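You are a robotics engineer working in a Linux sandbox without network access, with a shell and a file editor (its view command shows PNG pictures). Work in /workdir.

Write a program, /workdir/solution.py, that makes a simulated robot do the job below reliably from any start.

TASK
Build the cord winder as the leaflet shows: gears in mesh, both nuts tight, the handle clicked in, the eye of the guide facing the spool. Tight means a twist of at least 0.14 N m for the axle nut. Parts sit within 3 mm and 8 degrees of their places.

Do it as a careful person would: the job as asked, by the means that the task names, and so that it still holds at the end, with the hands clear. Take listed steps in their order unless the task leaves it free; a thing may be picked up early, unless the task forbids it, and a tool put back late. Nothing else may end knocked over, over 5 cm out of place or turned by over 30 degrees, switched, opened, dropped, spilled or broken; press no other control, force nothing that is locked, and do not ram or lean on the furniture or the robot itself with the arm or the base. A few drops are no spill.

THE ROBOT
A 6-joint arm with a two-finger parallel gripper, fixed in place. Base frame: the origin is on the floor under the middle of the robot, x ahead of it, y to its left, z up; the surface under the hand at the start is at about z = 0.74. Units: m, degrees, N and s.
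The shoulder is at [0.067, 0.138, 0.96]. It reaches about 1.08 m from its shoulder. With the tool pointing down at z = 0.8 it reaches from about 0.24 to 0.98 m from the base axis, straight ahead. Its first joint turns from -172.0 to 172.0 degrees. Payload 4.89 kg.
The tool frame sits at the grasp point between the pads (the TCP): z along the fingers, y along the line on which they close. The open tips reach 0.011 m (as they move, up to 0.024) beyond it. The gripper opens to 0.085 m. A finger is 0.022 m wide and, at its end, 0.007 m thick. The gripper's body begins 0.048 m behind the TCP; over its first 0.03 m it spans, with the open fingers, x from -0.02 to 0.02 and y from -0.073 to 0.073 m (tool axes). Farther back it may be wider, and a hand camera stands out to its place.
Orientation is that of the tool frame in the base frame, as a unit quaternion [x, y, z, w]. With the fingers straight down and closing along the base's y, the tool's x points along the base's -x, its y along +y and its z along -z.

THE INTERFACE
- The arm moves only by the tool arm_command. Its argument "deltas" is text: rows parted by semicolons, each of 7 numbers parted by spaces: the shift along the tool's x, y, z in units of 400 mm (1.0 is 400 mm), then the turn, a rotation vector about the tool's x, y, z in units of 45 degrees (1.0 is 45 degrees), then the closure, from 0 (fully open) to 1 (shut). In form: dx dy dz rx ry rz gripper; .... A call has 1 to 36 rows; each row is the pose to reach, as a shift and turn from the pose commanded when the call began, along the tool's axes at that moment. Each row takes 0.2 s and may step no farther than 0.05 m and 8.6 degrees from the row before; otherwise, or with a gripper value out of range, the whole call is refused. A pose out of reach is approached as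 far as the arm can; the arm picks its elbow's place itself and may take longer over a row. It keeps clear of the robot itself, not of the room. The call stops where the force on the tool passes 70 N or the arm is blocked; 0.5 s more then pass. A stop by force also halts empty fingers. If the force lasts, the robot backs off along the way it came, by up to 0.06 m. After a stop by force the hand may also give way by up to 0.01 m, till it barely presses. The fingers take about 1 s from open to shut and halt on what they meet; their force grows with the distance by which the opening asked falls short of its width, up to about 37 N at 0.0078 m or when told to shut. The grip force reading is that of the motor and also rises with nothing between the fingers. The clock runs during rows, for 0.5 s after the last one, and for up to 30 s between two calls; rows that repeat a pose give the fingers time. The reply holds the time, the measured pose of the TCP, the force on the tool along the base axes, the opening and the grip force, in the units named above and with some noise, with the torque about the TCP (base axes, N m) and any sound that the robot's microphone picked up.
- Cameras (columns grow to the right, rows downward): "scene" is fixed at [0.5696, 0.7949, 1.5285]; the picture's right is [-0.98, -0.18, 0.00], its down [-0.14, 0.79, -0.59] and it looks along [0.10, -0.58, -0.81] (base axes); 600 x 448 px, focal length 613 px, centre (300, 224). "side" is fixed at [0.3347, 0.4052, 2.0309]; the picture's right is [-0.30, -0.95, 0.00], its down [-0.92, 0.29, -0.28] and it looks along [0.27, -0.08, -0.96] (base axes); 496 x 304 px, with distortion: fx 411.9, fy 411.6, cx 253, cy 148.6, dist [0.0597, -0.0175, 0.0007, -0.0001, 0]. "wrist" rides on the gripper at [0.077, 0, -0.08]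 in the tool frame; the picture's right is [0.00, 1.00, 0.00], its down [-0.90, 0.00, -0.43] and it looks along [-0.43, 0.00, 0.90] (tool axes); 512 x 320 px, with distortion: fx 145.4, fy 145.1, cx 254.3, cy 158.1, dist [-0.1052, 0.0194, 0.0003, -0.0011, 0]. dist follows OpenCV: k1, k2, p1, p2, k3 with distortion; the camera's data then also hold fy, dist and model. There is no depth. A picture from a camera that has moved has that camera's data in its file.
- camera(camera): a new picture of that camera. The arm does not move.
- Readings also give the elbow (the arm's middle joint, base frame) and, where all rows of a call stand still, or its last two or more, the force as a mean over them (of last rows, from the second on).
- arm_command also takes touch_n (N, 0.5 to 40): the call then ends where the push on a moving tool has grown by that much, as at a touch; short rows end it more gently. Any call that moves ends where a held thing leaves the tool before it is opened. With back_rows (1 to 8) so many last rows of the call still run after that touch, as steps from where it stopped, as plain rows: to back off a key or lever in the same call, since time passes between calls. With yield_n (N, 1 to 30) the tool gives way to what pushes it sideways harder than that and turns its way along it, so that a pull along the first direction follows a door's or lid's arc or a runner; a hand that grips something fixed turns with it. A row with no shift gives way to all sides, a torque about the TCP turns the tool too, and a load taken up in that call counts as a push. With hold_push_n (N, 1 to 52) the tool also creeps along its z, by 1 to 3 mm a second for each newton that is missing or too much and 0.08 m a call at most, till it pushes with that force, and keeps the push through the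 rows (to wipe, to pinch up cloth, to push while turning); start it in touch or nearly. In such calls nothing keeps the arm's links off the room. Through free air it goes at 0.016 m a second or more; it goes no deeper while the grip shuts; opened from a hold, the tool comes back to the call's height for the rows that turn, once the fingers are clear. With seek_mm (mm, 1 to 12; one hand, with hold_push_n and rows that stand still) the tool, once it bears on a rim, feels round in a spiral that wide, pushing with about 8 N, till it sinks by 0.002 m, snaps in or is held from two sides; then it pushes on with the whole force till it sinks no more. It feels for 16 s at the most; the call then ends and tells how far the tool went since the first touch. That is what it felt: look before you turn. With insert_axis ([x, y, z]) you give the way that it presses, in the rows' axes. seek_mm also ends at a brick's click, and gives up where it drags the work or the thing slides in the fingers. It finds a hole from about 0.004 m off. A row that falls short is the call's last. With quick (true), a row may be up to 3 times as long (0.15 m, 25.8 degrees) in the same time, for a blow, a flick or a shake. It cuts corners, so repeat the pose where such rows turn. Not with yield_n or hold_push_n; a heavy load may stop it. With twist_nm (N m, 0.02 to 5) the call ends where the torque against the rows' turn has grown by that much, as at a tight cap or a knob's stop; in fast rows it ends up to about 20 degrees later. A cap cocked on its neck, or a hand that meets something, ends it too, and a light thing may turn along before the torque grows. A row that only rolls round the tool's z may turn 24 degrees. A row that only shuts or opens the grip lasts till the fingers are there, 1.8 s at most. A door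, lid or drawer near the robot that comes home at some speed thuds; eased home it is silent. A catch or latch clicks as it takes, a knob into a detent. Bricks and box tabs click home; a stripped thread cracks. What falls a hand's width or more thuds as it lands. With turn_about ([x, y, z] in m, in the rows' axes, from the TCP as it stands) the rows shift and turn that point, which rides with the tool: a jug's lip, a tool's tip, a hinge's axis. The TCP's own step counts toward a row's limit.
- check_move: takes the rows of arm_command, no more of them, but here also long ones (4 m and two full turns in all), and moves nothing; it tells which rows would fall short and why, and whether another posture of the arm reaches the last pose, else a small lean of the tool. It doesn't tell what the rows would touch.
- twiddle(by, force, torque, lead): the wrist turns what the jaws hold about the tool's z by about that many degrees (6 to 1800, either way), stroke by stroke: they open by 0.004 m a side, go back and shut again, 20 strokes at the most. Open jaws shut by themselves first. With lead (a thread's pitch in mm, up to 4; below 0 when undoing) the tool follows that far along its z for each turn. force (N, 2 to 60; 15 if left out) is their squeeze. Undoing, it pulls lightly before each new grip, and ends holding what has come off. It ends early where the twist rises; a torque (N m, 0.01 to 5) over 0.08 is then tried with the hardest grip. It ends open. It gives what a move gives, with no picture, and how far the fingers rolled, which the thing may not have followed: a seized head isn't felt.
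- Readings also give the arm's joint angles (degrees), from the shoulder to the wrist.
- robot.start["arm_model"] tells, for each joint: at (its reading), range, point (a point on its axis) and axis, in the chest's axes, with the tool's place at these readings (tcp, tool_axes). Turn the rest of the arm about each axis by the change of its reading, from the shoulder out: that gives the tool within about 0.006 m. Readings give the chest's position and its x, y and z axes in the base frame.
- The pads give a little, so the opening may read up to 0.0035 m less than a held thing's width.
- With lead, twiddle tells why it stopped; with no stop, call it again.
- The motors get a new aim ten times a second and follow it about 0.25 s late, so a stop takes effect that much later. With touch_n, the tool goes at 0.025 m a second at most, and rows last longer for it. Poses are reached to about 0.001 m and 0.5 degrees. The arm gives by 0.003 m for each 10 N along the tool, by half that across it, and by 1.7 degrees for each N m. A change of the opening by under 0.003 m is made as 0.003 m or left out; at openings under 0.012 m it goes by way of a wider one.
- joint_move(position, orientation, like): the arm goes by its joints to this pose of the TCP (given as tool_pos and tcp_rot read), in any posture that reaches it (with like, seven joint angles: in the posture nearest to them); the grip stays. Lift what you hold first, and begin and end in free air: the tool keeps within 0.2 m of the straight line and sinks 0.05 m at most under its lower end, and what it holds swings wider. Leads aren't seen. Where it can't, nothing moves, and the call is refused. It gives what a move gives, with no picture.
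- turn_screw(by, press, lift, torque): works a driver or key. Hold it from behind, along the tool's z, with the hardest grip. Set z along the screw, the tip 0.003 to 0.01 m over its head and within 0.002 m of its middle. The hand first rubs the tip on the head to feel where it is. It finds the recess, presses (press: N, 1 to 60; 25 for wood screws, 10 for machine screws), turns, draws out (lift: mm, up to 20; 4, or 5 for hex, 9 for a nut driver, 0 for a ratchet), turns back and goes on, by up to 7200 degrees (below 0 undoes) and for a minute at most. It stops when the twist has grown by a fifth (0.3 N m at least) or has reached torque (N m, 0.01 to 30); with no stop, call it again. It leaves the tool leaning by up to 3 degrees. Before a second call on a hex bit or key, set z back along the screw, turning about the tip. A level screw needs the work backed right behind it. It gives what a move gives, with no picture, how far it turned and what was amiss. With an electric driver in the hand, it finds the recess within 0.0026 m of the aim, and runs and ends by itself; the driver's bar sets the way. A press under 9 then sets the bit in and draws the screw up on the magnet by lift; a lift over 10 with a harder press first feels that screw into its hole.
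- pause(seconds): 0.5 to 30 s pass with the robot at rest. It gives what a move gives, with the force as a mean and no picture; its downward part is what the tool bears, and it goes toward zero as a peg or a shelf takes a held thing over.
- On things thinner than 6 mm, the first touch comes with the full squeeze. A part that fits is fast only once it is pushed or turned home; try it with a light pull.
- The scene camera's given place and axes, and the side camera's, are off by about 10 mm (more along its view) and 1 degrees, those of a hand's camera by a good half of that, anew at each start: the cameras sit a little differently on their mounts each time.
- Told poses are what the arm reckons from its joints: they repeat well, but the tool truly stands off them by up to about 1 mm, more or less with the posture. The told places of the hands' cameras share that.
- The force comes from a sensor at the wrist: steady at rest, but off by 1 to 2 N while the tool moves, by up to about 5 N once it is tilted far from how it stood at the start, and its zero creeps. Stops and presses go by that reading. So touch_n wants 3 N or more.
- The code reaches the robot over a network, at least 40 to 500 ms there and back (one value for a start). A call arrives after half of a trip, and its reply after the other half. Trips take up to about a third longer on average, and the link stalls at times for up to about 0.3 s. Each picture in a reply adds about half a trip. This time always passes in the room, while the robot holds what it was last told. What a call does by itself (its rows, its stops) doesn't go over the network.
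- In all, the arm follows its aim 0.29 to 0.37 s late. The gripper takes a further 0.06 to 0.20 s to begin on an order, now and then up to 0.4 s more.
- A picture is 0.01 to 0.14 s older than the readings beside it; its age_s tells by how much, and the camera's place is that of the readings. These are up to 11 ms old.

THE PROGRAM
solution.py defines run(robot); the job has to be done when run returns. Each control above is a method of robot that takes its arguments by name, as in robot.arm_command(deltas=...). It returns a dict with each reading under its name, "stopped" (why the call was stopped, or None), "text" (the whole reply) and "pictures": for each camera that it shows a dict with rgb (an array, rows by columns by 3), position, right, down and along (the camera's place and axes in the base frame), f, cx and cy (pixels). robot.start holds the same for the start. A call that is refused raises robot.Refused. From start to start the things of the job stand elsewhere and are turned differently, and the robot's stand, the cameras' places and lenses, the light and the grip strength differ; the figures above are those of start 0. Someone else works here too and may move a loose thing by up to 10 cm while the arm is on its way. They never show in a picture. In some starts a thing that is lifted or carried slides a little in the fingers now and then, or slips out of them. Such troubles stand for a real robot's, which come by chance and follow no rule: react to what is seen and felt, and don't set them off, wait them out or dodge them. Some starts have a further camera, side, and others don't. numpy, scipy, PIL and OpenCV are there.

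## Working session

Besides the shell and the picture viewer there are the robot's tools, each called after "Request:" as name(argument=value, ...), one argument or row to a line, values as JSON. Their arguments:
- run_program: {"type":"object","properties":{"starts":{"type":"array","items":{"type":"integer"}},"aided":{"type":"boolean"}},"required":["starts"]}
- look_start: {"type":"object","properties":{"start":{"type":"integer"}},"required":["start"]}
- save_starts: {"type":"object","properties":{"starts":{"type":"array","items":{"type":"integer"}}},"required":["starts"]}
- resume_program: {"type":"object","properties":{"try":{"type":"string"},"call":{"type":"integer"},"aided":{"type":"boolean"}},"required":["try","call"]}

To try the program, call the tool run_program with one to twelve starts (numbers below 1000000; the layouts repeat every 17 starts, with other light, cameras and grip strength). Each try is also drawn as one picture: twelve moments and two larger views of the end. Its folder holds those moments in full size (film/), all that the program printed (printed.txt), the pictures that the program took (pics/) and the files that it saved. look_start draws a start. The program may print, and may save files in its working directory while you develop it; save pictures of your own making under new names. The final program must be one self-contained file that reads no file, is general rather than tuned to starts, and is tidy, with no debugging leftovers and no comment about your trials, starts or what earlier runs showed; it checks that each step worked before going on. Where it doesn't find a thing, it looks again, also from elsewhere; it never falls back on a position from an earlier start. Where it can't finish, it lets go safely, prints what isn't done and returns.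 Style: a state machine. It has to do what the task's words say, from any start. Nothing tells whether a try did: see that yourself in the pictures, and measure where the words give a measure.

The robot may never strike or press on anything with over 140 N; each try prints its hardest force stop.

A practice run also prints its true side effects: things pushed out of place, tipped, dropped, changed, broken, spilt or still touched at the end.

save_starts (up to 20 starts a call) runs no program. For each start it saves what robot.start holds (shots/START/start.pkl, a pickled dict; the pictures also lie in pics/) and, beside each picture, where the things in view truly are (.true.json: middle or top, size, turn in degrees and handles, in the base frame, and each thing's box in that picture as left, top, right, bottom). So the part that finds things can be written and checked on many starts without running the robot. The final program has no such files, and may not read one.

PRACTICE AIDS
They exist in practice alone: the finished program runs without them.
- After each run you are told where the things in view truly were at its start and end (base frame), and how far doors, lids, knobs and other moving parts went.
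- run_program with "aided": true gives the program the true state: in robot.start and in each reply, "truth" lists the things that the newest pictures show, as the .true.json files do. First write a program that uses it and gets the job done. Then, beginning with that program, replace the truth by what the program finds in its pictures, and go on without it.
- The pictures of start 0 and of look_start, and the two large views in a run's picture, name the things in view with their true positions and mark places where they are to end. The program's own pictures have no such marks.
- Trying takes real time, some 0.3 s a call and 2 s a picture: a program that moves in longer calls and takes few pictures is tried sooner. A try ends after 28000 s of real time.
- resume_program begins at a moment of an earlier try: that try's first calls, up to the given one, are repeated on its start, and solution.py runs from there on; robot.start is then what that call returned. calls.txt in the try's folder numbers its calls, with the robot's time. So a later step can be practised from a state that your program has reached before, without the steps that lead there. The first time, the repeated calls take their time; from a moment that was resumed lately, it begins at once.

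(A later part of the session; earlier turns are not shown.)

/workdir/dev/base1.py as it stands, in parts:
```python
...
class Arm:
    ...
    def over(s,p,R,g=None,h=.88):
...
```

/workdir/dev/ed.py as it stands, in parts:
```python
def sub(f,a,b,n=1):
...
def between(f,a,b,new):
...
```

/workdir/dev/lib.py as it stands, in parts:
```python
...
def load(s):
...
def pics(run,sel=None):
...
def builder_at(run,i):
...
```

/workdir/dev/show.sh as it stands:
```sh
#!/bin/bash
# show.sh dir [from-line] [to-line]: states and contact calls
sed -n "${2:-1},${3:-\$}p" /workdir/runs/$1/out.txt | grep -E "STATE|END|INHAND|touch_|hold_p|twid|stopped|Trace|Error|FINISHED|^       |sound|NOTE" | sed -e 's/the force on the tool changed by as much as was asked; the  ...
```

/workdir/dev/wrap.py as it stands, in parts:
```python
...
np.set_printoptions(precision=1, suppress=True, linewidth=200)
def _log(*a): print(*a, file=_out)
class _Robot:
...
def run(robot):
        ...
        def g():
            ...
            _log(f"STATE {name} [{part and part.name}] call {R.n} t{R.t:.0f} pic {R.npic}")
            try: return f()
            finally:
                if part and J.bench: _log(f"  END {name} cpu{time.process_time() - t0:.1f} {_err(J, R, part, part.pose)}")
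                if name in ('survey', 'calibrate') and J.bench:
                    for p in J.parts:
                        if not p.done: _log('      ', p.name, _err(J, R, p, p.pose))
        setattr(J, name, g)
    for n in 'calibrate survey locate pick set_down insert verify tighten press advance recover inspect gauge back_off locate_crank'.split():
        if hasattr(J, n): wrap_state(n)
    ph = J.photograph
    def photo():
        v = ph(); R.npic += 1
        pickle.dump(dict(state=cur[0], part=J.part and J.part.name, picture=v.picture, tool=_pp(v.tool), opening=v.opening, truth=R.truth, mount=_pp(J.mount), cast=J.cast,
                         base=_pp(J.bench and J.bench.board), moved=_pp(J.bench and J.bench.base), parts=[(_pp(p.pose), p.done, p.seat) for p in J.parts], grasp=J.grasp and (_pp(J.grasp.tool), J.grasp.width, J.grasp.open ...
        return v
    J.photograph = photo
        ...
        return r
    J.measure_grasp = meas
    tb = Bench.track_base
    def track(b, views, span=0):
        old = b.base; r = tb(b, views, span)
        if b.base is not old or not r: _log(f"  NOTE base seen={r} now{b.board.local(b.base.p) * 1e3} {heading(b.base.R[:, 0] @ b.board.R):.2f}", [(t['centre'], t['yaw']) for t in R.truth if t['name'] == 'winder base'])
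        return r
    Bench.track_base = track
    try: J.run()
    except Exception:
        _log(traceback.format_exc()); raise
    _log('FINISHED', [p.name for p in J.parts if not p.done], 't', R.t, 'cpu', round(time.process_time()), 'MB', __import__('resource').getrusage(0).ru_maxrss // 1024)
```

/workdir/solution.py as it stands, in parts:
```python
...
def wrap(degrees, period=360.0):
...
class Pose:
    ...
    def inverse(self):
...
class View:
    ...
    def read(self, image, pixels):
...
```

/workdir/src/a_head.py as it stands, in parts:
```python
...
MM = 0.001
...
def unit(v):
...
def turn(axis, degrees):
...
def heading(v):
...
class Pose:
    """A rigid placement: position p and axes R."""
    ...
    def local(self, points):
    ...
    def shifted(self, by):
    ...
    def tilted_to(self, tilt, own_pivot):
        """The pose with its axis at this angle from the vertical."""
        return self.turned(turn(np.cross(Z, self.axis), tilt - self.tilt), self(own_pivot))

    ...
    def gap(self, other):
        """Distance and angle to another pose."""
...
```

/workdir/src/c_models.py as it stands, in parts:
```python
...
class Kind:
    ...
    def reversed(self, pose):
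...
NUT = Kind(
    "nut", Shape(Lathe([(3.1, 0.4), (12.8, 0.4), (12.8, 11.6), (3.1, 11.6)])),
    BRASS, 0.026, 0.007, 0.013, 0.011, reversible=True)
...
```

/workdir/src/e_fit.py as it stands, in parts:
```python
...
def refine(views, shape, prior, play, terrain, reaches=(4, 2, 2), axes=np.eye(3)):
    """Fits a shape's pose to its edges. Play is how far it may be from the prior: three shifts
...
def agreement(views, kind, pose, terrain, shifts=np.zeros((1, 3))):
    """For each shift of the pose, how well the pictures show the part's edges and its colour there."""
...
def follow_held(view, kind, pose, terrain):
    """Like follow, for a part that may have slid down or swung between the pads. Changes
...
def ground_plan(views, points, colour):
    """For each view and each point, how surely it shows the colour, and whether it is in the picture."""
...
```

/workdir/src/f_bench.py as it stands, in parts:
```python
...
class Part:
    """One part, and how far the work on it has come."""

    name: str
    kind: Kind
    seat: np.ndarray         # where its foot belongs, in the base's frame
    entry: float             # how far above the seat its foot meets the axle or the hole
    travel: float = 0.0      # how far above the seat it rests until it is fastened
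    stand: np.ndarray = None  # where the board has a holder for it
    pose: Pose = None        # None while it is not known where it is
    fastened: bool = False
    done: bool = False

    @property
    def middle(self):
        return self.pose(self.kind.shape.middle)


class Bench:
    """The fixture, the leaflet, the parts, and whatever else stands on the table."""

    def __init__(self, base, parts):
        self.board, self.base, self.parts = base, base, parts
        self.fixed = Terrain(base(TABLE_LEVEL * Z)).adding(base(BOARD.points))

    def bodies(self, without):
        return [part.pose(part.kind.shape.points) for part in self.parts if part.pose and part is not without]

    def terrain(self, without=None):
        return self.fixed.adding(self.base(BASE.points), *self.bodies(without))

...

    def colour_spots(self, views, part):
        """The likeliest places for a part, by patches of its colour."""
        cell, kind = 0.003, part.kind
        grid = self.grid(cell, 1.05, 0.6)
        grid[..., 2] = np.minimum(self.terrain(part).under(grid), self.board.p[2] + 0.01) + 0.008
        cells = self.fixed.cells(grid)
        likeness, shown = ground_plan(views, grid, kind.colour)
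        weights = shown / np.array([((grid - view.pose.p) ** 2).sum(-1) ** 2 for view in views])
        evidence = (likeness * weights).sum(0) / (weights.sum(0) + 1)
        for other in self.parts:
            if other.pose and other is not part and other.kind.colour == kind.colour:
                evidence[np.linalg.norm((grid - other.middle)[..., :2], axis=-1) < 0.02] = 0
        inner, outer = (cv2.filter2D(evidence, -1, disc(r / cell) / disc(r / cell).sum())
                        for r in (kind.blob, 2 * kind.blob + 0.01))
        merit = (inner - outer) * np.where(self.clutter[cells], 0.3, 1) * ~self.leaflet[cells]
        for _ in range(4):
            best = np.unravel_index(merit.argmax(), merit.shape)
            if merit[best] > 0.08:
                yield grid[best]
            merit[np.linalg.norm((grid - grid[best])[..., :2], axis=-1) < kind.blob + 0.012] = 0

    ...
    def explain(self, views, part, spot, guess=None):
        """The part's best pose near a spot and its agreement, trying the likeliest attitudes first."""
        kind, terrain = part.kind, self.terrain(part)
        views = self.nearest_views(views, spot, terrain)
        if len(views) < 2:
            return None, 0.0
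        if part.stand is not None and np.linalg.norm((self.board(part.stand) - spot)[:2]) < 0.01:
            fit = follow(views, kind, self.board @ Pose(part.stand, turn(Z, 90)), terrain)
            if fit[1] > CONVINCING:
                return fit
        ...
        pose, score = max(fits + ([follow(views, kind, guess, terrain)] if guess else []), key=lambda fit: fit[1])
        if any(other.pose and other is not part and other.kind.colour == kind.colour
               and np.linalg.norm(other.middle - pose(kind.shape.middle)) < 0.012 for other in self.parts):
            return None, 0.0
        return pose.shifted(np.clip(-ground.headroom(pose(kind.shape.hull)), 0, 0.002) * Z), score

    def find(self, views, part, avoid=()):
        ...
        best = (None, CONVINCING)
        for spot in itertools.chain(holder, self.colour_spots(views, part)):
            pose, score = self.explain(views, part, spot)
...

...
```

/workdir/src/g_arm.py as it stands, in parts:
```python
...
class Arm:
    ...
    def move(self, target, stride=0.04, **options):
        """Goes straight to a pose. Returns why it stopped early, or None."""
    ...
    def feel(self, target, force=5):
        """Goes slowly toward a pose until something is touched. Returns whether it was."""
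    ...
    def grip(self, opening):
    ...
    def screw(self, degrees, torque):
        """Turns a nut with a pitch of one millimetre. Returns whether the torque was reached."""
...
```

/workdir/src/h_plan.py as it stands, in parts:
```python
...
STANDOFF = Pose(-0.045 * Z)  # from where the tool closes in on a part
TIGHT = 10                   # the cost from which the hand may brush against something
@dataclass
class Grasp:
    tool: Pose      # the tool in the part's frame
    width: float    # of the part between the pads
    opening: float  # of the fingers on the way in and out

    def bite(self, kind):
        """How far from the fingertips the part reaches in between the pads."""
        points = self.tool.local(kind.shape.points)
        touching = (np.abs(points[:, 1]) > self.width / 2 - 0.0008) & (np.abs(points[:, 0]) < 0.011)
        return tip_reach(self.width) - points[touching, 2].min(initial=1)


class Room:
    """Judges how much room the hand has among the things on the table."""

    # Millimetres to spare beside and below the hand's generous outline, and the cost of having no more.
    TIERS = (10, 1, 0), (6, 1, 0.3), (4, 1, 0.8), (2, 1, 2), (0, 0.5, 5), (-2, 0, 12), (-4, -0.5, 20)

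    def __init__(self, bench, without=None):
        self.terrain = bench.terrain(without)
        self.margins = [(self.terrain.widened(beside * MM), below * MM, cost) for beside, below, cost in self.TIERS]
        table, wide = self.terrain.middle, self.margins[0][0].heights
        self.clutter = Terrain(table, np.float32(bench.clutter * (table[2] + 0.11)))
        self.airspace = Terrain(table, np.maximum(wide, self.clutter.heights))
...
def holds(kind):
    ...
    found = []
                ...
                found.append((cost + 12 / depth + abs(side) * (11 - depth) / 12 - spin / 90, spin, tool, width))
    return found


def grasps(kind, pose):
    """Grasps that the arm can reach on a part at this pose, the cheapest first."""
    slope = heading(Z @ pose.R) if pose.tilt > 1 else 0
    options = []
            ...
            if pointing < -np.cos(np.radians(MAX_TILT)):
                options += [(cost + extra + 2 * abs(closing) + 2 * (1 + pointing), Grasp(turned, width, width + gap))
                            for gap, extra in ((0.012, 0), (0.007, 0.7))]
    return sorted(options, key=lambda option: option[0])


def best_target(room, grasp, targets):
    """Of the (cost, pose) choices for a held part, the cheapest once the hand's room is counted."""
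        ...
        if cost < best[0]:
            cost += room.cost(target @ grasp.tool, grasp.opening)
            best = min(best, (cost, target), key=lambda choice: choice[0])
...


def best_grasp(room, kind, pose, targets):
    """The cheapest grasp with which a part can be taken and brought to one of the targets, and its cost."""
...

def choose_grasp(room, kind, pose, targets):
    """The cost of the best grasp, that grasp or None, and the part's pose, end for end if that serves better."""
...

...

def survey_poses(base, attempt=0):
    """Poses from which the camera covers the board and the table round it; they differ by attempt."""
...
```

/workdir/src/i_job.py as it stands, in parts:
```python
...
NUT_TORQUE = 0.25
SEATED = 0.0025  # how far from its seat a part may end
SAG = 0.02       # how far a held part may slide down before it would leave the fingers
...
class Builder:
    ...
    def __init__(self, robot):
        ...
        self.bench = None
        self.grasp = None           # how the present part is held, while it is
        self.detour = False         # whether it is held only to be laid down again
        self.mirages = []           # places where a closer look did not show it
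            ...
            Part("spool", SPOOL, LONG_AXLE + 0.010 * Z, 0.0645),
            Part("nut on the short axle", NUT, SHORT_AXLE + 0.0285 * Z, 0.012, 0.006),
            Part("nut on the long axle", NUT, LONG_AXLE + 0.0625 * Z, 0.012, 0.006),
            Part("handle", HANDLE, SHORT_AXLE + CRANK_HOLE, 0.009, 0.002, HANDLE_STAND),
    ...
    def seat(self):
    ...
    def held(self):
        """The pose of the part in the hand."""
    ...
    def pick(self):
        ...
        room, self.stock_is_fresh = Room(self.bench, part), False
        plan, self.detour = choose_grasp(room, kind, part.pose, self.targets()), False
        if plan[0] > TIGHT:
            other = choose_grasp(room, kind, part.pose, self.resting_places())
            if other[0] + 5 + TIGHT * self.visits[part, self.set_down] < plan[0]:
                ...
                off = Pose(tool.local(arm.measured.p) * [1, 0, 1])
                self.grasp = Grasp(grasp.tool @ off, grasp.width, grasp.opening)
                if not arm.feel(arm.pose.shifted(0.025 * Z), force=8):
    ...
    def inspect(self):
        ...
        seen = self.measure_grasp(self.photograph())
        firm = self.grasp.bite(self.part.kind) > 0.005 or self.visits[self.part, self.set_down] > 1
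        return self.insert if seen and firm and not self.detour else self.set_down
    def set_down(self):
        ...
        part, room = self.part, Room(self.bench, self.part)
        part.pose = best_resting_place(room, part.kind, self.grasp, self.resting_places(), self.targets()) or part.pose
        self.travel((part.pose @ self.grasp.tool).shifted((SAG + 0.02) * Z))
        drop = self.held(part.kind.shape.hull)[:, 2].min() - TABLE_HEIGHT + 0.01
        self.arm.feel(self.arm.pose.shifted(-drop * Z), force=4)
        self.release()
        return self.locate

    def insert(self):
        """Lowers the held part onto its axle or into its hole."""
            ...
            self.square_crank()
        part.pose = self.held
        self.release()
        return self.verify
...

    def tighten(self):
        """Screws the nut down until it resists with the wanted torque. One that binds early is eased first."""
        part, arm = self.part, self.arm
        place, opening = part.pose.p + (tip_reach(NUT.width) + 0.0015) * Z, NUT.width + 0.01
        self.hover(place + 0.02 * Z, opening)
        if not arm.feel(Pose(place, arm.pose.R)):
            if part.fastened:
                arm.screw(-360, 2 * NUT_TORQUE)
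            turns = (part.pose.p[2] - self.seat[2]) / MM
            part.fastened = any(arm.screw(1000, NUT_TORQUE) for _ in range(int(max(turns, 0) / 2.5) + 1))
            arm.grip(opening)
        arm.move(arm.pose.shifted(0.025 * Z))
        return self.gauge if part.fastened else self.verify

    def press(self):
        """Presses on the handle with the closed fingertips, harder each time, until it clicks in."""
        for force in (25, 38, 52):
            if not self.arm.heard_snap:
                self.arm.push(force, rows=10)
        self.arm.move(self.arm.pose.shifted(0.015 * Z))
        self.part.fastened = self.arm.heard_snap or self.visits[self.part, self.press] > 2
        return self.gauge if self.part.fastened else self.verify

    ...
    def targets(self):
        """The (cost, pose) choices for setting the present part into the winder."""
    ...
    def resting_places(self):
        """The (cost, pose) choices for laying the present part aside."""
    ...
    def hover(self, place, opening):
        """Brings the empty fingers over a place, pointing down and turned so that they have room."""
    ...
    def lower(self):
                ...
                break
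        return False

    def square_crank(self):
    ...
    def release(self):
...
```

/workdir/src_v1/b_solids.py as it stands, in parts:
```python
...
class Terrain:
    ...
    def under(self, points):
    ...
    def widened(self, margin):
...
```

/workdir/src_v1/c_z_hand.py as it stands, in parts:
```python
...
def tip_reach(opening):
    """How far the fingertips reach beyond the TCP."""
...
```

```bash
cd /workdir; cat dev/ed.py; cp -r src src_v2; python - <<'E'
import sys; sys.path.insert(0,'dev')
from ed import *
between('e_fit.py','def follow_held','def ground_plan','''def follow_held(view, kind, pose, terrain):
    """Like follow, for a part that may have slid between the pads. One picture cannot tell small
    changes from its own errors, so a slide counts only if it fits clearly better."""
    closing = view.tool.R[:, 1]
    level = unit(np.cross(closing, Z))
    axes = np.column_stack([level, closing, np.cross(level, closing)])

    def slid(by, play):
        guess = pose.shifted(-by * MM * axes[:, 2])
        fit, _ = refine([view], kind.shape, guess, (0.4, 0.6, play, 0.5, 0.7, 1.5), terrain, axes=axes)
        return Pose(fit.p, pose.R), agreement([view], kind, fit, terrain)[0] - abs(by) / 300

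    steady = slid(0, 0.4)[1]
    seen, score = max((slid(by, 2.5) for by in range(-4, 21, 4)), key=lambda fit: fit[1])
    if score > steady + 0.08 and pose.gap(seen)[0] > 0.002:
        return seen, score
    return pose, max(steady, score)


''')
E
sed -n '/^def follow_held/,/^def ground_plan/p' src/e_fit.py | tail -8
```

```text
def sub(f,a,b,n=1):
    f='/workdir/src/'+f; s=open(f).read(); assert s.count(a)>=1,(f,a); open(f,'w').write(s.replace(a,b) if n==0 else s.replace(a,b,n))
def between(f,a,b,new):
    f='/workdir/src/'+f; s=open(f).read(); i=s.index(a); j=s.index(b,i+1) if b else len(s); open(f,'w').write(s[:i]+new+s[j:])
    steady = slid(0, 0.4)[1]
    seen, score = max((slid(by, 2.5) for by in range(-4, 21, 4)), key=lambda fit: fit[1])
    if score > steady + 0.08 and pose.gap(seen)[0] > 0.002:
        return seen, score
    return pose, max(steady, score)


def ground_plan(views, points, colour):
```

```bash
cd /workdir; python - <<'E'
import sys; sys.path.insert(0,'dev')
from ed import *
sub('a_head.py','turn(np.cross(Z, self.axis), tilt - self.tilt)','turn(np.cross(Z, self.axis + 1e-6 * X), tilt - self.tilt)')
# parts
between('f_bench.py','    name: str\n    kind: Kind','class Bench','''    name: str
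    kind: Kind
    seat: np.ndarray          # where its foot belongs, in the base's frame
    entry: float              # how far above the seat its foot meets the axle or the hole
    travel: float = 0.0       # how far above the seat it rests until it is fastened
    stand: np.ndarray = None  # where the board has a holder for it
    pose: Pose = None         # None while it is not known where it is
    top: np.ndarray = None    # where its top points, if it looks the same at both ends and that is known by feel
    fastened: bool = False
    done: bool = False

    @property
    def middle(self):
        return self.pose(self.kind.shape.middle)

    def ways(self):
        """The poses that it may be taken to have: as measured, or end for end."""
        ways = [self.pose, self.kind.reversed(self.pose)] if self.kind.reversible else [self.pose]
        known = [way for way in ways if self.top is not None and way.axis @ self.top > 0.5]
        return known or [way for way in ways if way is self.pose or way.tilt < 120]


''')
between('f_bench.py','    def colour_spots','        likeness, shown = ground_plan(views, grid, kind.colour)','''    def colour_spots(self, views, part, aloft):
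        """The likeliest places for a part, by patches of its colour: low down, or aloft on other parts."""
        cell, kind, terrain = 0.003, part.kind, self.terrain(part)
        grid, low = self.grid(cell, 1.05, 0.6), self.board.p[2] + 0.012
        levels = terrain.widened(0.012).under(grid) if aloft else np.minimum(terrain.under(grid), low)
        grid[..., 2] = levels + 0.008
        cells = self.fixed.cells(grid)
''')
sub('f_bench.py','''~self.leaflet[cells]
        for _ in range(4):''','''~self.leaflet[cells]
        merit *= (levels > low) == aloft
        for _ in range(4):''')
sub('f_bench.py','''        if any(other.pose and other is not part and other.kind.colour == kind.colour
               and np.linalg.norm(other.middle - pose(kind.shape.middle)) < 0.012 for other in self.parts):
            return None, 0.0
''','''        if any(np.linalg.norm(other.middle - pose(kind.shape.middle)) < (0.025 if other.done else 0.012)
               for other in self.lookalikes(part)):
            return None, 0.0
''')
sub('f_bench.py','''        for other in self.parts:
            if other.pose and other is not part and other.kind.colour == kind.colour:
                evidence[np.linalg.norm((grid - other.middle)[..., :2], axis=-1) < 0.02] = 0
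''','''        for other in self.lookalikes(part):
            evidence[np.linalg.norm((grid - other.middle)[..., :2], axis=-1) < 0.02] = 0
''')
sub('f_bench.py','''    def terrain(self, without=None):''','''    def lookalikes(self, part):
        return [other for other in self.parts
                if other.pose and other is not part and other.kind.colour == part.kind.colour]

    def terrain(self, without=None):''')
sub('f_bench.py','''        for spot in itertools.chain(holder, self.colour_spots(views, part)):''','''        for spot in itertools.chain(holder, *(self.colour_spots(views, part, aloft) for aloft in (False, True))):''')
# planning
between('h_plan.py','class Grasp:','class Room','''class Grasp:
    """A way of holding a part."""

    kind: Kind
    tool: Pose      # the tool in the part's frame
    width: float    # of the part between the pads
    opening: float  # of the fingers on the way in and out

    @property
    def bite(self):
        """How far from the fingertips the part reaches in between the pads."""
        points = self.tool.local(self.kind.shape.points)
        touching = (np.abs(points[:, 1]) > self.width / 2 - 0.0008) & (np.abs(points[:, 0]) < 0.011)
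        return tip_reach(self.width) - points[touching, 2].min(initial=1)

    def suited(self, place):
        """The place, with a round part that lies there rolled so that the hand is on top."""
        if place.tilt < 45 or self.kind.period == 180:
            return place
        return place @ Pose(R=turn(Z, heading(-Z @ place.R) - heading(self.tool.axis)))


''')
sub('h_plan.py','''    return found


def grasps''','''    flip = kind.reversed(Pose())
    return found + [(cost, spin, flip @ tool, width) for cost, spin, tool, width in found if kind.reversible]


def grasps''')
sub('h_plan.py','''                options += [(cost + extra + 2 * abs(closing) + 2 * (1 + pointing), Grasp(turned, width, width + gap))
                            for gap, extra in ((0.012, 0), (0.007, 0.7))]''','''                slant = 2 * abs(closing) + 2 * (1 + pointing)
                options += [(cost + slant + extra, Grasp(kind, turned, width, width + gap))
                            for gap, extra in ((0.012, 0), (0.007, 0.7))]''')
sub('h_plan.py','slope = heading(Z @ pose.R) if pose.tilt > 1 else 0','slope = heading(Z @ pose.R) if 1 < pose.tilt < 179 else 0')
sub('h_plan.py','cost += room.cost(target @ grasp.tool, grasp.opening)','cost += room.cost(grasp.suited(target) @ grasp.tool, grasp.opening)')
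between('h_plan.py','def choose_grasp','def survey_poses','''def choose_grasp(room, part, targets):
    """The cost of the best grasp, that grasp or None, and the pose that the part is then taken to have."""
    return min((best_grasp(room, part.kind, way, targets) + (way,) for way in part.ways()), key=lambda plan: plan[0])


def best_resting_place(room, grasp, places, targets):
    """Where to lay a held part so that it is easily taken on to one of the targets; None if nowhere."""
    places = [(cost, grasp.suited(place)) for cost, place in places]
    places = [(cost + room.cost(place @ grasp.tool, grasp.opening), place) for cost, place in places]
    best = (np.inf, None)
    for cost, place in sorted(places, key=lambda choice: choice[0]):
        if cost == np.inf or best[0] < TIGHT:
            break
        cost += min(best_grasp(room, grasp.kind, place, targets)[0], 10 * TIGHT)
        best = min(best, (cost, place), key=lambda choice: choice[0])
    return best[1]


''')
# job
f='i_job.py'
sub(f,'SEATED = 0.0025  # how','SEATED = 0.0025  # how')
sub(f,'SHORT_AXLE + 0.0285 * Z, 0.012, 0.006','SHORT_AXLE + 0.0292 * Z, 0.0113, 0.0057')
sub(f,'LONG_AXLE + 0.0625 * Z, 0.012, 0.006','LONG_AXLE + 0.0632 * Z, 0.0113, 0.0057')
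sub(f,'choose_grasp(room, kind, part.pose, self.targets())','choose_grasp(room, part, self.targets())')
sub(f,'choose_grasp(room, kind, part.pose, self.resting_places())','choose_grasp(room, part, self.resting_places())')
sub(f,'Grasp(grasp.tool @ off,','Grasp(kind, grasp.tool @ off,')
sub(f,'self.grasp.bite(self.part.kind)','self.grasp.bite')
sub(f,'best_resting_place(room, part.kind, self.grasp,','best_resting_place(room, self.grasp,')
sub(f,'''force=4)
        self.release()
        return self.locate''','''force=4)
        part.top, self.crank_is_known = None if part.top is None else self.held.axis, False
        self.release()
        return self.locate''')
sub(f,'''        part.pose = self.held
        self.release()''','''        part.pose, part.top = self.held, None
        self.release()''')
sub(f,'''        self.grasp = None
        arm.move(arm.pose.shifted(0.04''','''        self.grasp = part.top = None
        arm.move(arm.pose.shifted(0.04''')
between(f,'    def tighten','    def press','''    def tighten(self):
        """Screws the nut down until it resists with the wanted torque. One that binds early is eased first."""
        part, arm, rise = self.part, self.arm, self.part.pose.p[2] - self.seat[2]
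        place, opening = part.pose.p + (tip_reach(NUT.width) + 0.0015) * Z, NUT.width + 0.01
        self.hover(place + 0.02 * Z, opening)
        if arm.feel(Pose(place, arm.pose.R)):
            arm.move(arm.pose.shifted(0.025 * Z))
            return self.verify
        if part.fastened:
            arm.screw(-360, 2 * NUT_TORQUE)
        part.fastened = any(arm.screw(1000, NUT_TORQUE) for _ in range(2 + int(rise / 0.003)))
        arm.grip(opening)
        arm.move(arm.pose.shifted(0.025 * Z))
        return self.gauge if part.fastened else self.turn_over if rise < SEATED else self.verify

    def turn_over(self):
        """A nut that lies on its seat and still spins has its wrong face up."""
        print(f"The {self.part.name} does not catch the thread, and is turned over.")
        self.part.top = -Z
        return self.pick

''')
sub(f,'''                break
        return False''','''                break
        return self.held.p[2] < bottom + min(part.entry - part.travel, 0.014) / 2''')
E
sed -i "s/back_off locate_crank'/back_off locate_crank turn_over'/" dev/wrap.py
export OMP_NUM_THREADS=1 OPENBLAS_NUM_THREADS=1
cat > dev/t_flip2.py <<'E'
from lib import *
import time
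def last_before(run,name):
    f=open(f'/workdir/runs/{run}/pics.pkl','rb'); i=0
    while True:
        d=pickle.load(f)
        if d['part']==name: return i
        i+=1
for run in sys.argv[1:]:
  for k,name in ((3,'nut on the short axle'),(4,'nut on the long axle')):
    try: i=last_before(run,name)
    except EOFError: continue
    J=builder_at(run,i); part=J.part; part.pose=Pose(J.seat,J.bench.base.R); part.top=-Z
    t=time.process_time(); room=Room(J.bench,part)
    a=choose_grasp(room,part,J.targets()); t1=time.process_time(); b=choose_grasp(room,part,J.resting_places()); t2=time.process_time()
    if not b[1]: print(run,name,'NO GRASP'); continue
    part.pose=b[2]; g=b[1]
    place=best_resting_place(room,g,J.resting_places(),J.targets()); t3=time.process_time()
    s=f"{run} {k} direct {a[0]} detour {b[0]:.1f} tilt{180-(part.pose@g.tool).tilt:.0f}->{180-(place@g.tool).tilt:.0f} bite{g.bite*1e3:.1f} place{J.bench.base.local(place.p)*1e3} t{place.tilt:.0f}"
    part.pose=place; part.top=place.axis; c=choose_grasp(room,part,J.targets()); tg=best_target(room,c[1],J.targets())[1]
    print(s,f"then {c[0]:.1f} tilt{180-(c[2]@c[1].tool).tilt:.0f}->{180-(tg@c[1].tool).tilt:.0f} bite{c[1].bite*1e3:.1f} cpu {t1-t:.1f} {t2-t1:.1f} {t3-t2:.1f} {time.process_time()-t3:.1f}",flush=True)
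E
timeout 550 python dev/t_flip2.py 012_start52 012_start60 012_start61
```

```text
012_start52 3 direct inf detour 8.3 tilt55->35 bite9.1 place[ -56.   -118.    -11.22] t90 then 4.8 tilt45->45 bite11.8 cpu 8.4 7.4 0.7 0.8
012_start52 4 direct inf detour 7.4 tilt35->55 bite9.2 place[ -80.   -118.    -11.22] t90 then 4.8 tilt45->45 bite11.6 cpu 7.7 7.5 0.7 0.7
012_start60 3 direct inf detour 8.3 tilt55->35 bite9.1 place[ -56.   -118.    -11.22] t90 then 4.8 tilt50->40 bite11.9 cpu 8.2 7.1 0.7 0.6
012_start60 4 direct inf detour 7.8 tilt35->55 bite10.2 place[178.    12.    -2.22] t90 then 4.7 tilt40->50 bite11.5 cpu 7.0 7.2 0.5 0.5
012_start61 3 direct inf detour 8.4 tilt55->35 bite9.1 place[ -44.   -117.99  -11.22] t90 then 4.8 tilt55->35 bite11.9 cpu 7.3 6.9 4.1 0.6
```

```bash
cd /workdir; python - <<'E'
import sys; sys.path.insert(0,'dev')
from ed import *
between('h_plan.py','    best, at_target = (np.inf, None), {}','def choose_grasp','''    best, at_target = (np.inf, None), {}
    for cost, grasp in grasps(kind, pose):
        if cost >= best[0]:
            break
        tool, in_hand = pose @ grasp.tool, grasp.tool.inverse()
        key = tuple(np.r_[grasp.opening, in_hand.p, in_hand.R[:, 0 if kind.period else 2]].round(4))
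        if cost + at_target.get(key, 0) >= best[0]:
            continue
        cost += room.cost(tool, grasp.opening, grasp.width)
        if cost < best[0] and room.cost(tool @ STANDOFF, grasp.opening) < TIGHT:
            if key not in at_target:
                at_target[key] = best_target(room, grasp, targets)[0]
            best = min(best, (cost + at_target[key], grasp), key=lambda choice: choice[0])
    return best


''')
E
export OMP_NUM_THREADS=1 OPENBLAS_NUM_THREADS=1; timeout 550 python dev/t_flip2.py 012_start55 012_start57 012_start62 012_start63 012_start66; cat dev/build.sh
python - <<'E'
s=open('/workdir/dev/wrap.py').read()
if '_FLIP' not in s:
    s=s.replace("    try: J.run()","    if _FLIP:\n        for p in J.parts[3:5]: p.top = -Z\n    try: J.run()").replace("def _log(*a)","_FLIP = True\ndef _log(*a)")
    open('/workdir/dev/wrap.py','w').write(s)
E
dev/build.sh; grep -n _FLIP solution.py
```

```text
012_start55 3 direct inf detour 8.3 tilt55->35 bite8.6 place[-178.      0.     -2.22] t90 then 4.8 tilt35->55 bite11.1 cpu 2.3 4.5 0.5 0.4
012_start55 4 direct inf detour 7.5 tilt35->55 bite9.2 place[ -80.   -118.    -11.22] t90 then 4.8 tilt45->45 bite11.6 cpu 2.7 4.3 0.6 0.6
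012_start57 3 direct inf detour 8.3 tilt55->35 bite9.1 place[-178.      0.     -2.22] t90 then 7.4 tilt38->55 bite9.9 cpu 2.3 4.7 4.3 2.3
012_start57 4 direct inf detour 8.4 tilt55->35 bite8.9 place[  24.   -118.    -11.22] t90 then 4.8 tilt45->45 bite11.6 cpu 2.8 4.2 0.5 0.5
012_start62 3 direct inf detour 8.3 tilt55->35 bite9.1 place[ -56.   -118.    -11.22] t90 then 4.8 tilt45->45 bite11.8 cpu 2.1 4.3 0.6 0.6
012_start62 4 direct inf detour 7.4 tilt35->55 bite9.2 place[ -80.   -118.    -11.22] t90 then 4.8 tilt45->45 bite11.6 cpu 2.8 4.5 0.6 0.6
012_start63 3 direct inf detour 8.3 tilt55->35 bite8.9 place[-178.      0.     -2.22] t90 then 7.4 tilt38->55 bite9.6 cpu 2.3 4.9 2.1 2.0
012_start63 4 direct inf detour 7.5 tilt35->55 bite9.2 place[ -80.   -118.    -11.22] t90 then 4.8 tilt45->45 bite11.6 cpu 2.8 4.6 0.6 0.6
012_start66 3 direct inf detour 8.3 tilt55->35 bite8.9 place[ -44.   -118.    -11.22] t90 then 4.8 tilt55->35 bite11.7 cpu 2.3 4.9 3.4 0.6
012_start66 4 direct inf detour 7.4 tilt35->55 bite9.2 place[ -76.   -118.    -11.22] t90 then 4.8 tilt45->45 bite11.6 cpu 2.8 4.5 0.6 0.6
#!/bin/bash
cd /workdir; cat src/*.py > solution.py; [ "$1" = final ] || cat dev/wrap.py >> solution.py; python -m py_compile solution.py && wc -l solution.py
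1726 solution.py
1654:_FLIP = True
1721:    if _FLIP:
```

Request:
run_program(
  starts=[56,57,59,63,66,55],
  aided=true,
)

```text
start 56: the program ran to its end; ended at 1528 s after 560 calls; force stops 0; side effects: none; picture: runs/013_start56/film.png
truly, at the start (base frame, m): large gear middle [0.817, 0.355, 0.763], turned -60.0 degrees; small gear middle [0.844, 0.003, 0.78], turned -90.0 degrees; cord spool middle [0.852, 0.096, 0.773], turned -53.0 degrees; cord guide middle [0.827, -0.12, 0.781], turned 0.0 degrees; axle nut middle [0.867, 0.181, 0.755], turned -79.0 degrees; axle nut middle [0.725, -0.149, 0.755], turned 46.0 degrees; crank handle middle [0.685, 0.526, 0.749], turned 98.0 degrees; winder base middle [0.747, 0.15, 0.794], turned -90.0 degrees; winder board middle [0.787, 0.15, 0.751], turned -90.0 degrees
truly, at the end (base frame, m): large gear middle [0.747, 0.198, 0.779], turned -90.0 degrees; small gear middle [0.747, 0.121, 0.796], turned -90.0 degrees; cord spool middle [0.748, 0.121, 0.799], turned -53.0 degrees; cord guide middle [0.747, 0.058, 0.797], turned 90.0 degrees; axle nut middle [0.747, 0.121, 0.834], turned -134.0 degrees; axle nut middle [0.746, 0.198, 0.8], turned 100.0 degrees; crank handle middle [0.747, 0.231, 0.791], turned 48.0 degrees; winder base middle [0.747, 0.15, 0.794], turned -90.0 degrees; winder board middle [0.787, 0.15, 0.751], turned -90.0 degrees; winder leaflet middle [1.047, 0.224, 0.873], turned -98.0 degrees; folded yellow t-shirt middle [0.843, -0.317, 0.771], turned -89.0 degrees; folded yellow t-shirt middle [0.854, -0.324, 0.75], turned -91.0 degrees
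truly, parts that move: brown carton right top flap turns from 90 (shut) to 0 (open) degrees: -0 at the start, -0 to -0 on the way, -0 at the end; brown carton right wall turns from 90 (shut) to 0 (open) degrees: 2 at the start, 2 to 2 on the way, 2 at the end; brown carton right bottom flap turns from 90 (shut) to 0 (open) degrees: -0 at the start, -0 to -0 on the way, -0 at the end; brown carton back top flap turns from 90 (shut) to 0 (open) degrees: 0 at the start, 0 to 0 on the way, 0 at the end; brown carton back wall turns from 90 (shut) to 0 (open) degrees: 178 at the start, 178 to 178 on the way, 178 at the end; brown carton back bottom flap turns from 90 (shut) to 0 (open) degrees: 0 at the start, 0 to 0 on the way, 0 at the end
The large gear is in place.
The small gear is in place.
The spool is in place.
The nut on the short axle does not catch the thread, and is turned over.
The nut on the short axle is in place.
The nut on the long axle does not catch the thread, and is turned over.
The nut on the long axle is in place.
The handle is in place.
The guide is in place.
The cord winder is built.

start 57: the program ran to its end; ended at 1585 s after 641 calls; force stops 0; side effects: none; picture: runs/013_start57/film.png
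truly, at the start (base frame, m): large gear middle [0.733, 0.607, 0.763], turned -149.0 degrees; small gear middle [0.657, 0.113, 0.78], turned -143.0 degrees; cord spool middle [0.747, 0.164, 0.773], turned -160.0 degrees; cord guide middle [0.727, 0.03, 0.781], turned 0.0 degrees; axle nut middle [0.772, 0.293, 0.755], turned -16.0 degrees; axle nut middle [0.77, 0.078, 0.755], turned 131.0 degrees; crank handle middle [0.719, 0.324, 0.757], turned -178.0 degrees; winder base middle [0.647, 0.3, 0.794], turned -90.0 degrees; winder board middle [0.687, 0.3, 0.751], turned -90.0 degrees
truly, at the end (base frame, m): large gear middle [0.647, 0.348, 0.779], turned -92.0 degrees; small gear middle [0.647, 0.271, 0.796], turned -120.0 degrees; cord spool middle [0.647, 0.272, 0.799], turned -151.0 degrees; cord guide middle [0.647, 0.209, 0.797], turned 90.0 degrees; axle nut middle [0.647, 0.271, 0.834], turned -82.0 degrees; axle nut middle [0.647, 0.348, 0.8], turned -97.0 degrees; crank handle middle [0.649, 0.381, 0.791], turned 145.0 degrees; winder base middle [0.647, 0.3, 0.794], turned -90.0 degrees; winder board middle [0.687, 0.3, 0.751], turned -90.0 degrees; winder leaflet middle [0.953, 0.389, 0.873], turned -89.0 degrees; folded yellow t-shirt middle [0.743, -0.167, 0.771], turned -89.0 degrees; folded yellow t-shirt middle [0.754, -0.174, 0.75], turned -91.0 degrees
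truly, parts that move: brown carton right top flap turns from 90 (shut) to 0 (open) degrees: -0 at the start, -0 to -0 on the way, -0 at the end; brown carton right wall turns from 90 (shut) to 0 (open) degrees: 2 at the start, 2 to 2 on the way, 2 at the end; brown carton back top flap turns from 90 (shut) to 0 (open) degrees: 0 at the start, 0 to 0 on the way, 0 at the end
The large gear is in place.
The small gear is in place.
The spool is in place.
The nut on the short axle does not catch the thread, and is turned over.
The nut on the short axle is in place.
The nut on the long axle does not catch the thread, and is turned over.
The nut on the long axle is in place.
The handle is in place.
The guide is in place.
The cord winder is built.

start 59: the program ran to its end; ended at 1524 s after 574 calls; force stops 0; side effects: none; picture: runs/013_start59/film.png
truly, at the start (base frame, m): large gear middle [0.77, 0.548, 0.763], turned -82.0 degrees; small gear middle [0.792, 0.208, 0.78], turned -79.0 degrees; cord spool middle [0.76, 0.094, 0.773], turned 144.0 degrees; cord guide middle [0.777, 0.03, 0.781], turned 0.0 degrees; axle nut middle [0.667, 0.475, 0.755], turned -90.0 degrees; axle nut middle [0.778, 0.304, 0.755], turned -139.0 degrees; crank handle middle [0.683, 0.534, 0.757], turned -57.0 degrees; folded yellow t-shirt middle [0.793, -0.167, 0.771], turned -89.0 degrees; winder base middle [0.697, 0.3, 0.794], turned -90.0 degrees; folded yellow t-shirt middle [0.804, -0.174, 0.75], turned -91.0 degrees; winder board middle [0.737, 0.3, 0.751], turned -90.0 degrees
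truly, at the end (base frame, m): large gear middle [0.697, 0.348, 0.779], turned -89.0 degrees; small gear middle [0.697, 0.271, 0.796], turned -60.0 degrees; cord spool middle [0.698, 0.271, 0.799], turned 174.0 degrees; cord guide middle [0.697, 0.208, 0.797], turned 90.0 degrees; axle nut middle [0.697, 0.348, 0.8], turned 40.0 degrees; axle nut middle [0.697, 0.271, 0.834], turned 116.0 degrees; crank handle middle [0.696, 0.381, 0.791], turned 92.0 degrees; winder base middle [0.697, 0.3, 0.794], turned -90.0 degrees; winder board middle [0.737, 0.3, 0.751], turned -90.0 degrees; winder leaflet middle [1.006, 0.282, 0.873], turned -84.0 degrees; folded yellow t-shirt middle [0.793, -0.167, 0.771], turned -89.0 degrees; folded yellow t-shirt middle [0.804, -0.174, 0.75], turned -91.0 degrees
truly, parts that move: brown carton right wall turns from 90 (shut) to 0 (open) degrees: 2 at the start, 2 to 2 on the way, 2 at the end; brown carton right bottom flap turns from 90 (shut) to 0 (open) degrees: -0 at the start, -0 to -0 on the way, -0 at the end; brown carton right top flap turns from 90 (shut) to 0 (open) degrees: -0 at the start, -0 to -0 on the way, -0 at the end
The large gear is in place.
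The small gear is in place.
The spool is in place.
The nut on the short axle does not catch the thread, and is turned over.
The nut on the short axle is in place.
The nut on the long axle does not catch the thread, and is turned over.
The nut on the long axle is in place.
The handle is in place.
The guide is in place.
The cord winder is built.

start 63: the program ran to its end; ended at 1509 s after 514 calls; force stops 0; side effects: none; picture: runs/013_start63/film.png
truly, at the start (base frame, m): large gear middle [0.776, 0.487, 0.763], turned -126.0 degrees; small gear middle [0.81, 0.157, 0.78], turned 135.0 degrees; cord spool middle [0.829, -0.065, 0.773], turned -8.0 degrees; cord guide middle [0.777, -0.07, 0.781], turned 0.0 degrees; axle nut middle [0.636, 0.436, 0.752], turned -170.0 degrees; axle nut middle [0.72, -0.042, 0.755], turned 61.0 degrees; crank handle middle [0.825, 0.27, 0.757], turned -146.0 degrees; folded yellow t-shirt middle [0.793, -0.267, 0.771], turned -89.0 degrees; folded yellow t-shirt middle [0.804, -0.274, 0.75], turned -91.0 degrees
truly, at the end (base frame, m): large gear middle [0.695, 0.248, 0.779], turned -90.0 degrees; small gear middle [0.696, 0.171, 0.796], turned 154.0 degrees; cord spool middle [0.695, 0.171, 0.799], turned 11.0 degrees; cord guide middle [0.698, 0.108, 0.797], turned 91.0 degrees; axle nut middle [0.696, 0.171, 0.834], turned -26.0 degrees; axle nut middle [0.695, 0.248, 0.8], turned -49.0 degrees; crank handle middle [0.695, 0.281, 0.791], turned 147.0 degrees; winder base middle [0.696, 0.2, 0.794], turned -89.0 degrees; winder board middle [0.737, 0.2, 0.751], turned -90.0 degrees; winder leaflet middle [0.995, 0.279, 0.873], turned -91.0 degrees; folded yellow t-shirt middle [0.793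, -0.267, 0.771], turned -89.0 degrees; folded yellow t-shirt middle [0.804, -0.274, 0.75], turned -91.0 degrees
truly, parts that move: brown carton right wall turns from 90 (shut) to 0 (open) degrees: 2 at the start, 2 to 2 on the way, 2 at the end; brown carton right bottom flap turns from 90 (shut) to 0 (open) degrees: -0 at the start, -0 to -0 on the way, -0 at the end
The large gear is in place.
The small gear is in place.
The spool is in place.
The nut on the short axle does not catch the thread, and is turned over.
The nut on the short axle is in place.
The nut on the long axle does not catch the thread, and is turned over.
The nut on the long axle is in place.
The handle is in place.
The guide is in place.
The cord winder is built.

start 66: the program ran to its end; ended at 1293 s after 510 calls; force stops 0; side effects: none; picture: runs/013_start66/film.png
truly, at the start (base frame, m): large gear middle [0.691, 0.471, 0.763], turned 70.0 degrees; small gear middle [0.73, 0.302, 0.78], turned -11.0 degrees; cord spool middle [0.69, 0.122, 0.773], turned -83.0 degrees; cord guide middle [0.677, -0.02, 0.781], turned 0.0 degrees; axle nut middle [0.679, 0.214, 0.755], turned 129.0 degrees; axle nut middle [0.606, -0.064, 0.753], turned 68.0 degrees; crank handle middle [0.574, 0.467, 0.757], turned -143.0 degrees
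truly, at the end (base frame, m): large gear middle [0.597, 0.298, 0.779], turned -88.0 degrees; small gear middle [0.597, 0.222, 0.796], turned -4.0 degrees; cord spool middle [0.597, 0.222, 0.799], turned -68.0 degrees; cord guide middle [0.598, 0.158, 0.797], turned 90.0 degrees; axle nut middle [0.597, 0.298, 0.8], turned 114.0 degrees; axle nut middle [0.597, 0.221, 0.834], turned -129.0 degrees; crank handle middle [0.596, 0.331, 0.791], turned 64.0 degrees; winder base middle [0.597, 0.25, 0.794], turned -90.0 degrees; winder board middle [0.637, 0.25, 0.751], turned -90.0 degrees; winder leaflet middle [0.893, 0.162, 0.873], turned -95.0 degrees; folded yellow t-shirt middle [0.693, -0.217, 0.771], turned -89.0 degrees; folded yellow t-shirt middle [0.704, -0.224, 0.75], turned -91.0 degrees
truly, parts that move: brown carton right top flap turns from 90 (shut) to 0 (open) degrees: -0 at the start, -0 to -0 on the way, -0 at the end
The large gear is in place.
The small gear is in place.
The spool is in place.
The nut on the short axle slipped out of the fingers.
The nut on the short axle slipped out of the fingers.
The nut on the short axle is in place.
solution.py:951: RuntimeWarning: invalid value encountered in sqrt
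  return np.sqrt(np.sum((wrist([WRIST_LENGTH, 0, -HAND_LENGTH]) - SHOULDER) ** 2) - WRIST_OFFSET ** 2)
The nut on the long axle does not catch the thread, and is turned over.
The nut on the long axle is in place.
The handle is in place.
The guide is in place.
The cord winder is built.

start 55: the program ran to its end; ended at 1979 s after 709 calls; force stops 0; side effects: none; picture: runs/013_start55/film.png
truly, at the start (base frame, m): large gear middle [0.717, 0.405, 0.763], turned -60.0 degrees; small gear middle [0.604, -0.001, 0.78], turned -47.0 degrees; cord spool middle [0.756, 0.009, 0.773], turned -109.0 degrees; cord guide middle [0.727, -0.07, 0.781], turned 0.0 degrees; axle nut middle [0.762, 0.127, 0.755], turned -112.0 degrees; axle nut middle [0.728, -0.115, 0.753], turned 81.0 degrees; crank handle middle [0.825, 0.306, 0.748], turned -165.0 degrees; winder base middle [0.647, 0.2, 0.794], turned -90.0 degrees
truly, at the end (base frame, m): large gear middle [0.648, 0.248, 0.779], turned -88.0 degrees; small gear middle [0.647, 0.171, 0.796], turned -39.0 degrees; cord spool middle [0.647, 0.171, 0.799], turned -97.0 degrees; cord guide middle [0.647, 0.108, 0.797], turned 90.0 degrees; axle nut middle [0.647, 0.248, 0.8], turned 122.0 degrees; axle nut middle [0.647, 0.171, 0.834], turned -39.0 degrees; crank handle middle [0.646, 0.281, 0.791], turned 60.0 degrees; winder base middle [0.647, 0.2, 0.794], turned -90.0 degrees; winder board middle [0.687, 0.2, 0.751], turned -90.0 degrees; winder leaflet middle [0.938, 0.292, 0.873], turned -94.0 degrees; folded yellow t-shirt middle [0.743, -0.267, 0.771], turned -89.0 degrees; folded yellow t-shirt middle [0.754, -0.274, 0.75], turned -91.0 degrees
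The large gear is in place.
The small gear is in place.
The spool is in place.
The nut on the short axle does not catch the thread, and is turned over.
The nut on the short axle slipped out of the fingers.
The nut on the short axle does not catch the thread, and is turned over.
The nut on the short axle is in place.
The nut on the long axle does not catch the thread, and is turned over.
The nut on the long axle is in place.
The handle is in place.
The guide is in place.
The cord winder is built.
```

```bash
cd /workdir; python dev/sum.py 013; W=220 dev/show.sh 013_start66 | sed -n '/STATE locate .nut on the short/,/STATE tighten/p' | cut -c1-220 | head -50
```

```text
013_start55  LG:Clpi^vg. SG:lpivg. SP:lpivg. N1:lpDlpi~vgtTpDRvgtTpDlpivgtg. N2:lpDlp^i~i~i~Dlp^i~i~i~Dlpi~vgtTpDlpivgtg. H:lclplpDlclpivgPg. G:lpivg. | [] t 1978.9 cpu 100 MB 196
013_start56  LG:Clpi~vg. SG:lpivg. SP:lpivg. N1:lpDlpi~v*gtTpDlpivgtg. N2:lpDlp^i~vgtTpDlpivgtg. H:lclpDlclpivgPg. G:lpi~v*g. | [] t 1527.8 cpu 132 MB 198
013_start57  LG:Clpivg. SG:lpivg. SP:lpivg. N1:lpDlpi~vgtTpDllpDlpDlSlpi*~v*gtg. N2:lpDlpi~vgtTpDlpivgtg. H:lclplplpi*~v*gPg. G:lpivg. | [] t 1584.5 cpu 96 MB 192
013_start59  LG:Clpivg. SG:lpi^~vg. SP:lSlpivg. N1:lpDlpivgtTpDlpivgtg. N2:lpDlpivgtTpDlpivgtg. H:lclpDlclpi*~v*gPg. G:lpivg. | [] t 1523.7 cpu 129 MB 196
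013_start63  LG:Clpivg. SG:lpivg. SP:lpivg. N1:lpDlpi~v*gtTpDlpivgtg. N2:lpDlpivgtTpDlpivgtg. H:lclpi~vgPg. G:lpivg. | [] t 1508.7 cpu 88 MB 194
013_start66  LG:Clpi*~v*g. SG:lpi^vg. SP:lpi~vg. N1:lpDRSlpRlpivgtg. N2:lpDlpi^~vgtTpDlpivgtg. H:lclpi^~vgPg. G:lpi~vg. | [] t 1292.8 cpu 68 MB 187
STATE locate [nut on the short axle] call 153 t259 pic 32
   #155 t265 arm_ deltas=20 touch_=8 p[49.8 90.9 28.9] tilt0 roll69 F[-0.1 0.4 -0.1] w85.1 g0  => cpu0.4 at[ 35.5 82. -16.4] tilt0 err[0. 0.6 0.3] ttilt0
STATE pick [nut on the short axle] call 160 t269 pic 34
   #163 t284 arm_ deltas=3 touch_=8 p[-11.3 94.5 33.7] tilt55 roll-35 F[-0.9 -0.4 0.7] w85.1 g0 
   #167 t290 arm_ deltas=12 touch_=5 p[23.7 85.8 7.8] tilt55 roll-37 F[-1. -0.3 0.3] w37.6 g0 
   #169 t293 arm_ deltas=7 touch_=8 p[23.6 85.2 32.9] tilt55 roll-37 F[-1.3 -0.7 -0.1] w25.6 g41  => cpu7.6 at[35.5 82. -4.4] tilt180 err[ 0. 0.6 -24.7] ttilt0
STATE inspect [nut on the short axle] call 169 t293 pic 35
   INHAND True change[ 0. -0. -0.] 0.0deg before: at[35.6 82. 20.6] tilt180 err[0.1 0.6 0.3] ttilt0 after: at[35.6 82. 20.6] tilt180 err[0.1 0.6 0.3] ttilt0 => cpu0.1 at[35.6 82. 20.6] tilt180 err[0.1 0.6 0.3] ttilt0
STATE set_down [nut on the short axle] call 171 t293 pic 36
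   #172 t296 arm_ deltas=3 p[ 23.9 85.3 106.6] tilt55 roll-37 F[-0.8 -0.9 0.2] w0.0 g14 stopped in row 3: the held thing left the tool; the commanded pose is now the measured one => cpu0.4 at[174.4 68.3 -2.2] tilt90 err[
STATE recover [nut on the short axle] call 172 t296 pic 36 => cpu0.0 at[174.4 68.3 -2.2] tilt90 err[137.1 -8.2 8.5] ttilt0
STATE survey [nut on the short axle] call 173 t298 pic 36
   #179 t309 arm_ deltas=5 touch_=8 p[-151.7 98.6 159.5] tilt0 roll2 F[-0.6 0.3 -0.8] w84.7 g0 
   #187 t319 arm_ deltas=11 touch_=8 p[148.8 100.7 161. ] tilt0 roll17 F[-0.2 0.9 -0.2] w84.7 g0  => cpu0.9 at[ 36.3 82.9 -15.8] tilt0 err[-0.2 0.5 0.9] ttilt0
   nut on the short axle at[ 36.3 82.9 -15.8] tilt0 err[-0.2 0.5 0.9] ttilt0
   nut on the long axle at[314.8 10. -19.7] tilt0 err[ 0.1 0.8 -1. ] ttilt42
   handle at[-197.6 -9.3 -8.3] tilt90 err[0. 0.3 0.4] ttilt90
   guide at[270. 80.5 -15.3] tilt0 err[0.5 0.4 1.5] ttilt0
STATE locate [nut on the short axle] call 193 t323 pic 41
   #195 t335 arm_ deltas=36 touch_=8 p[25.8 94.1 39. ] tilt0 roll-34 F[ 0.3 0.3 -0.2] w84.7 g0 
   #196 t337 arm_ deltas=2 touch_=8 p[25.8 94.3 31.2] tilt0 roll-34 F[-0.5 0.3 -0.1] w84.7 g0  => cpu0.4 at[ 36.1 83.5 -16.4] tilt0 err[-0.3 1.1 0.3] ttilt0
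STATE pick [nut on the short axle] call 201 t340 pic 43
   #207 t352 arm_ deltas=12 touch_=5 p[36.3 83.4 9.5] tilt0 roll-23 F[-0.2 0.3 0. ] w38.0 g0 
   #209 t355 arm_ deltas=7 touch_=8 p[36.3 83.4 34.7] tilt0 roll-23 F[-0.4 0.1 -0.8] w0.0 g14 stopped in row 7: the held thing left the tool; the commanded pose is now the measured one => cpu0.5 at[ 36.1 83.5 -16.4] tilt
STATE recover [nut on the short axle] call 209 t355 pic 44 => cpu0.0 at[ 36.1 83.5 -16.4] tilt0 err[-0.3 0.1 0.3] ttilt0
STATE locate [nut on the short axle] call 210 t356 pic 44
   #212 t361 arm_ deltas=12 touch_=8 p[26. 94.9 30.3] tilt0 roll-34 F[ 0. 0.6 -0.6] w85.1 g0  => cpu0.4 at[ 36.7 83.8 -16.4] tilt0 err[0.2 0.4 0.3] ttilt0
STATE pick [nut on the short axle] call 217 t364 pic 46
   #223 t376 arm_ deltas=12 touch_=5 p[37. 83.8 9.2] tilt0 roll-23 F[-0.3 0.3 -0.4] w38.4 g0 
   #225 t379 arm_ deltas=7 touch_=8 p[36.9 83.9 34.1] tilt0 roll-23 F[-0.2 0.8 -1.1] w25.6 g41  => cpu0.5 at[ 36.7 83.8 -16.4] tilt0 err[ -0.8 0.4 -24.7] ttilt0
STATE inspect [nut on the short axle] call 225 t379 pic 47
   INHAND True change[-0. -0. -0.] 0.0deg before: at[36.9 84.1 8.5] tilt0 err[-0.6 0.7 0.2] ttilt0 after: at[36.9 84.1 8.5] tilt0 err[-0.6 0.7 0.2] ttilt0 => cpu0.1 at[36.9 84.1 8.5] tilt0 err[-0.6 0.7 0.2] ttilt0
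STATE insert [nut on the short axle] call 227 t379 pic 48
   #230 t385 arm_ deltas=3 touch_=8 p[-48.5 0.2 94.5] tilt0 roll2 F[-0.5 0.5 -0.8] w25.6 g41 
   INHAND True change[-0. -0. -0.] 0.0deg before: at[-48.4 0.5 69. ] tilt0 err[-0.1 0.3 0.7] ttilt1 after: at[-48.4 0.5 69. ] tilt0 err[-0.1 0.3 0.7] ttilt1
   #234 t389 arm_ deltas=7 touch_=5 p[-48.4 -0.3 60. ] tilt0 roll2 F[-1. -0.1 -0.1] w25.6 g41 stopped in row 7: TOUCH => cpu0.2 at[-48.5 -0.2 34.4] tilt0 err[-0.2 0.7 0.1] ttilt0
STATE verify [nut on the short axle] call 236 t392 pic 49
   #238 t395 arm_ deltas=4 touch_=8 p[-43.2 14.3 91.6] tilt0 roll34 F[-0.3 0.7 0.4] w85.1 g0  => cpu0.3 at[-49. 1.1 32.4] tilt0 err[-0.7 1.9 -1.9] ttilt0
STATE gauge [nut on the short axle] call 243 t399 pic 51
   #245 t403 arm_ deltas=3 touch_=8 p[-48.4 0.4 81.6] tilt0 roll-30 F[-0.3 0.6 -0.5] w85.1 g0 
   #247 t406 arm_ deltas=6 touch_=4 p[-48.4 0.3 70.7] tilt0 roll-30 F[-0.2 0.4 0.8] w12.7 g0 stopped in row 5: TOUCH => cpu0.0 at[-48. 0. 35.5] tilt0 err[0.3 0.8 1.2] ttilt0
STATE tighten [nut on the short axle] call 248 t407 pic 51
```

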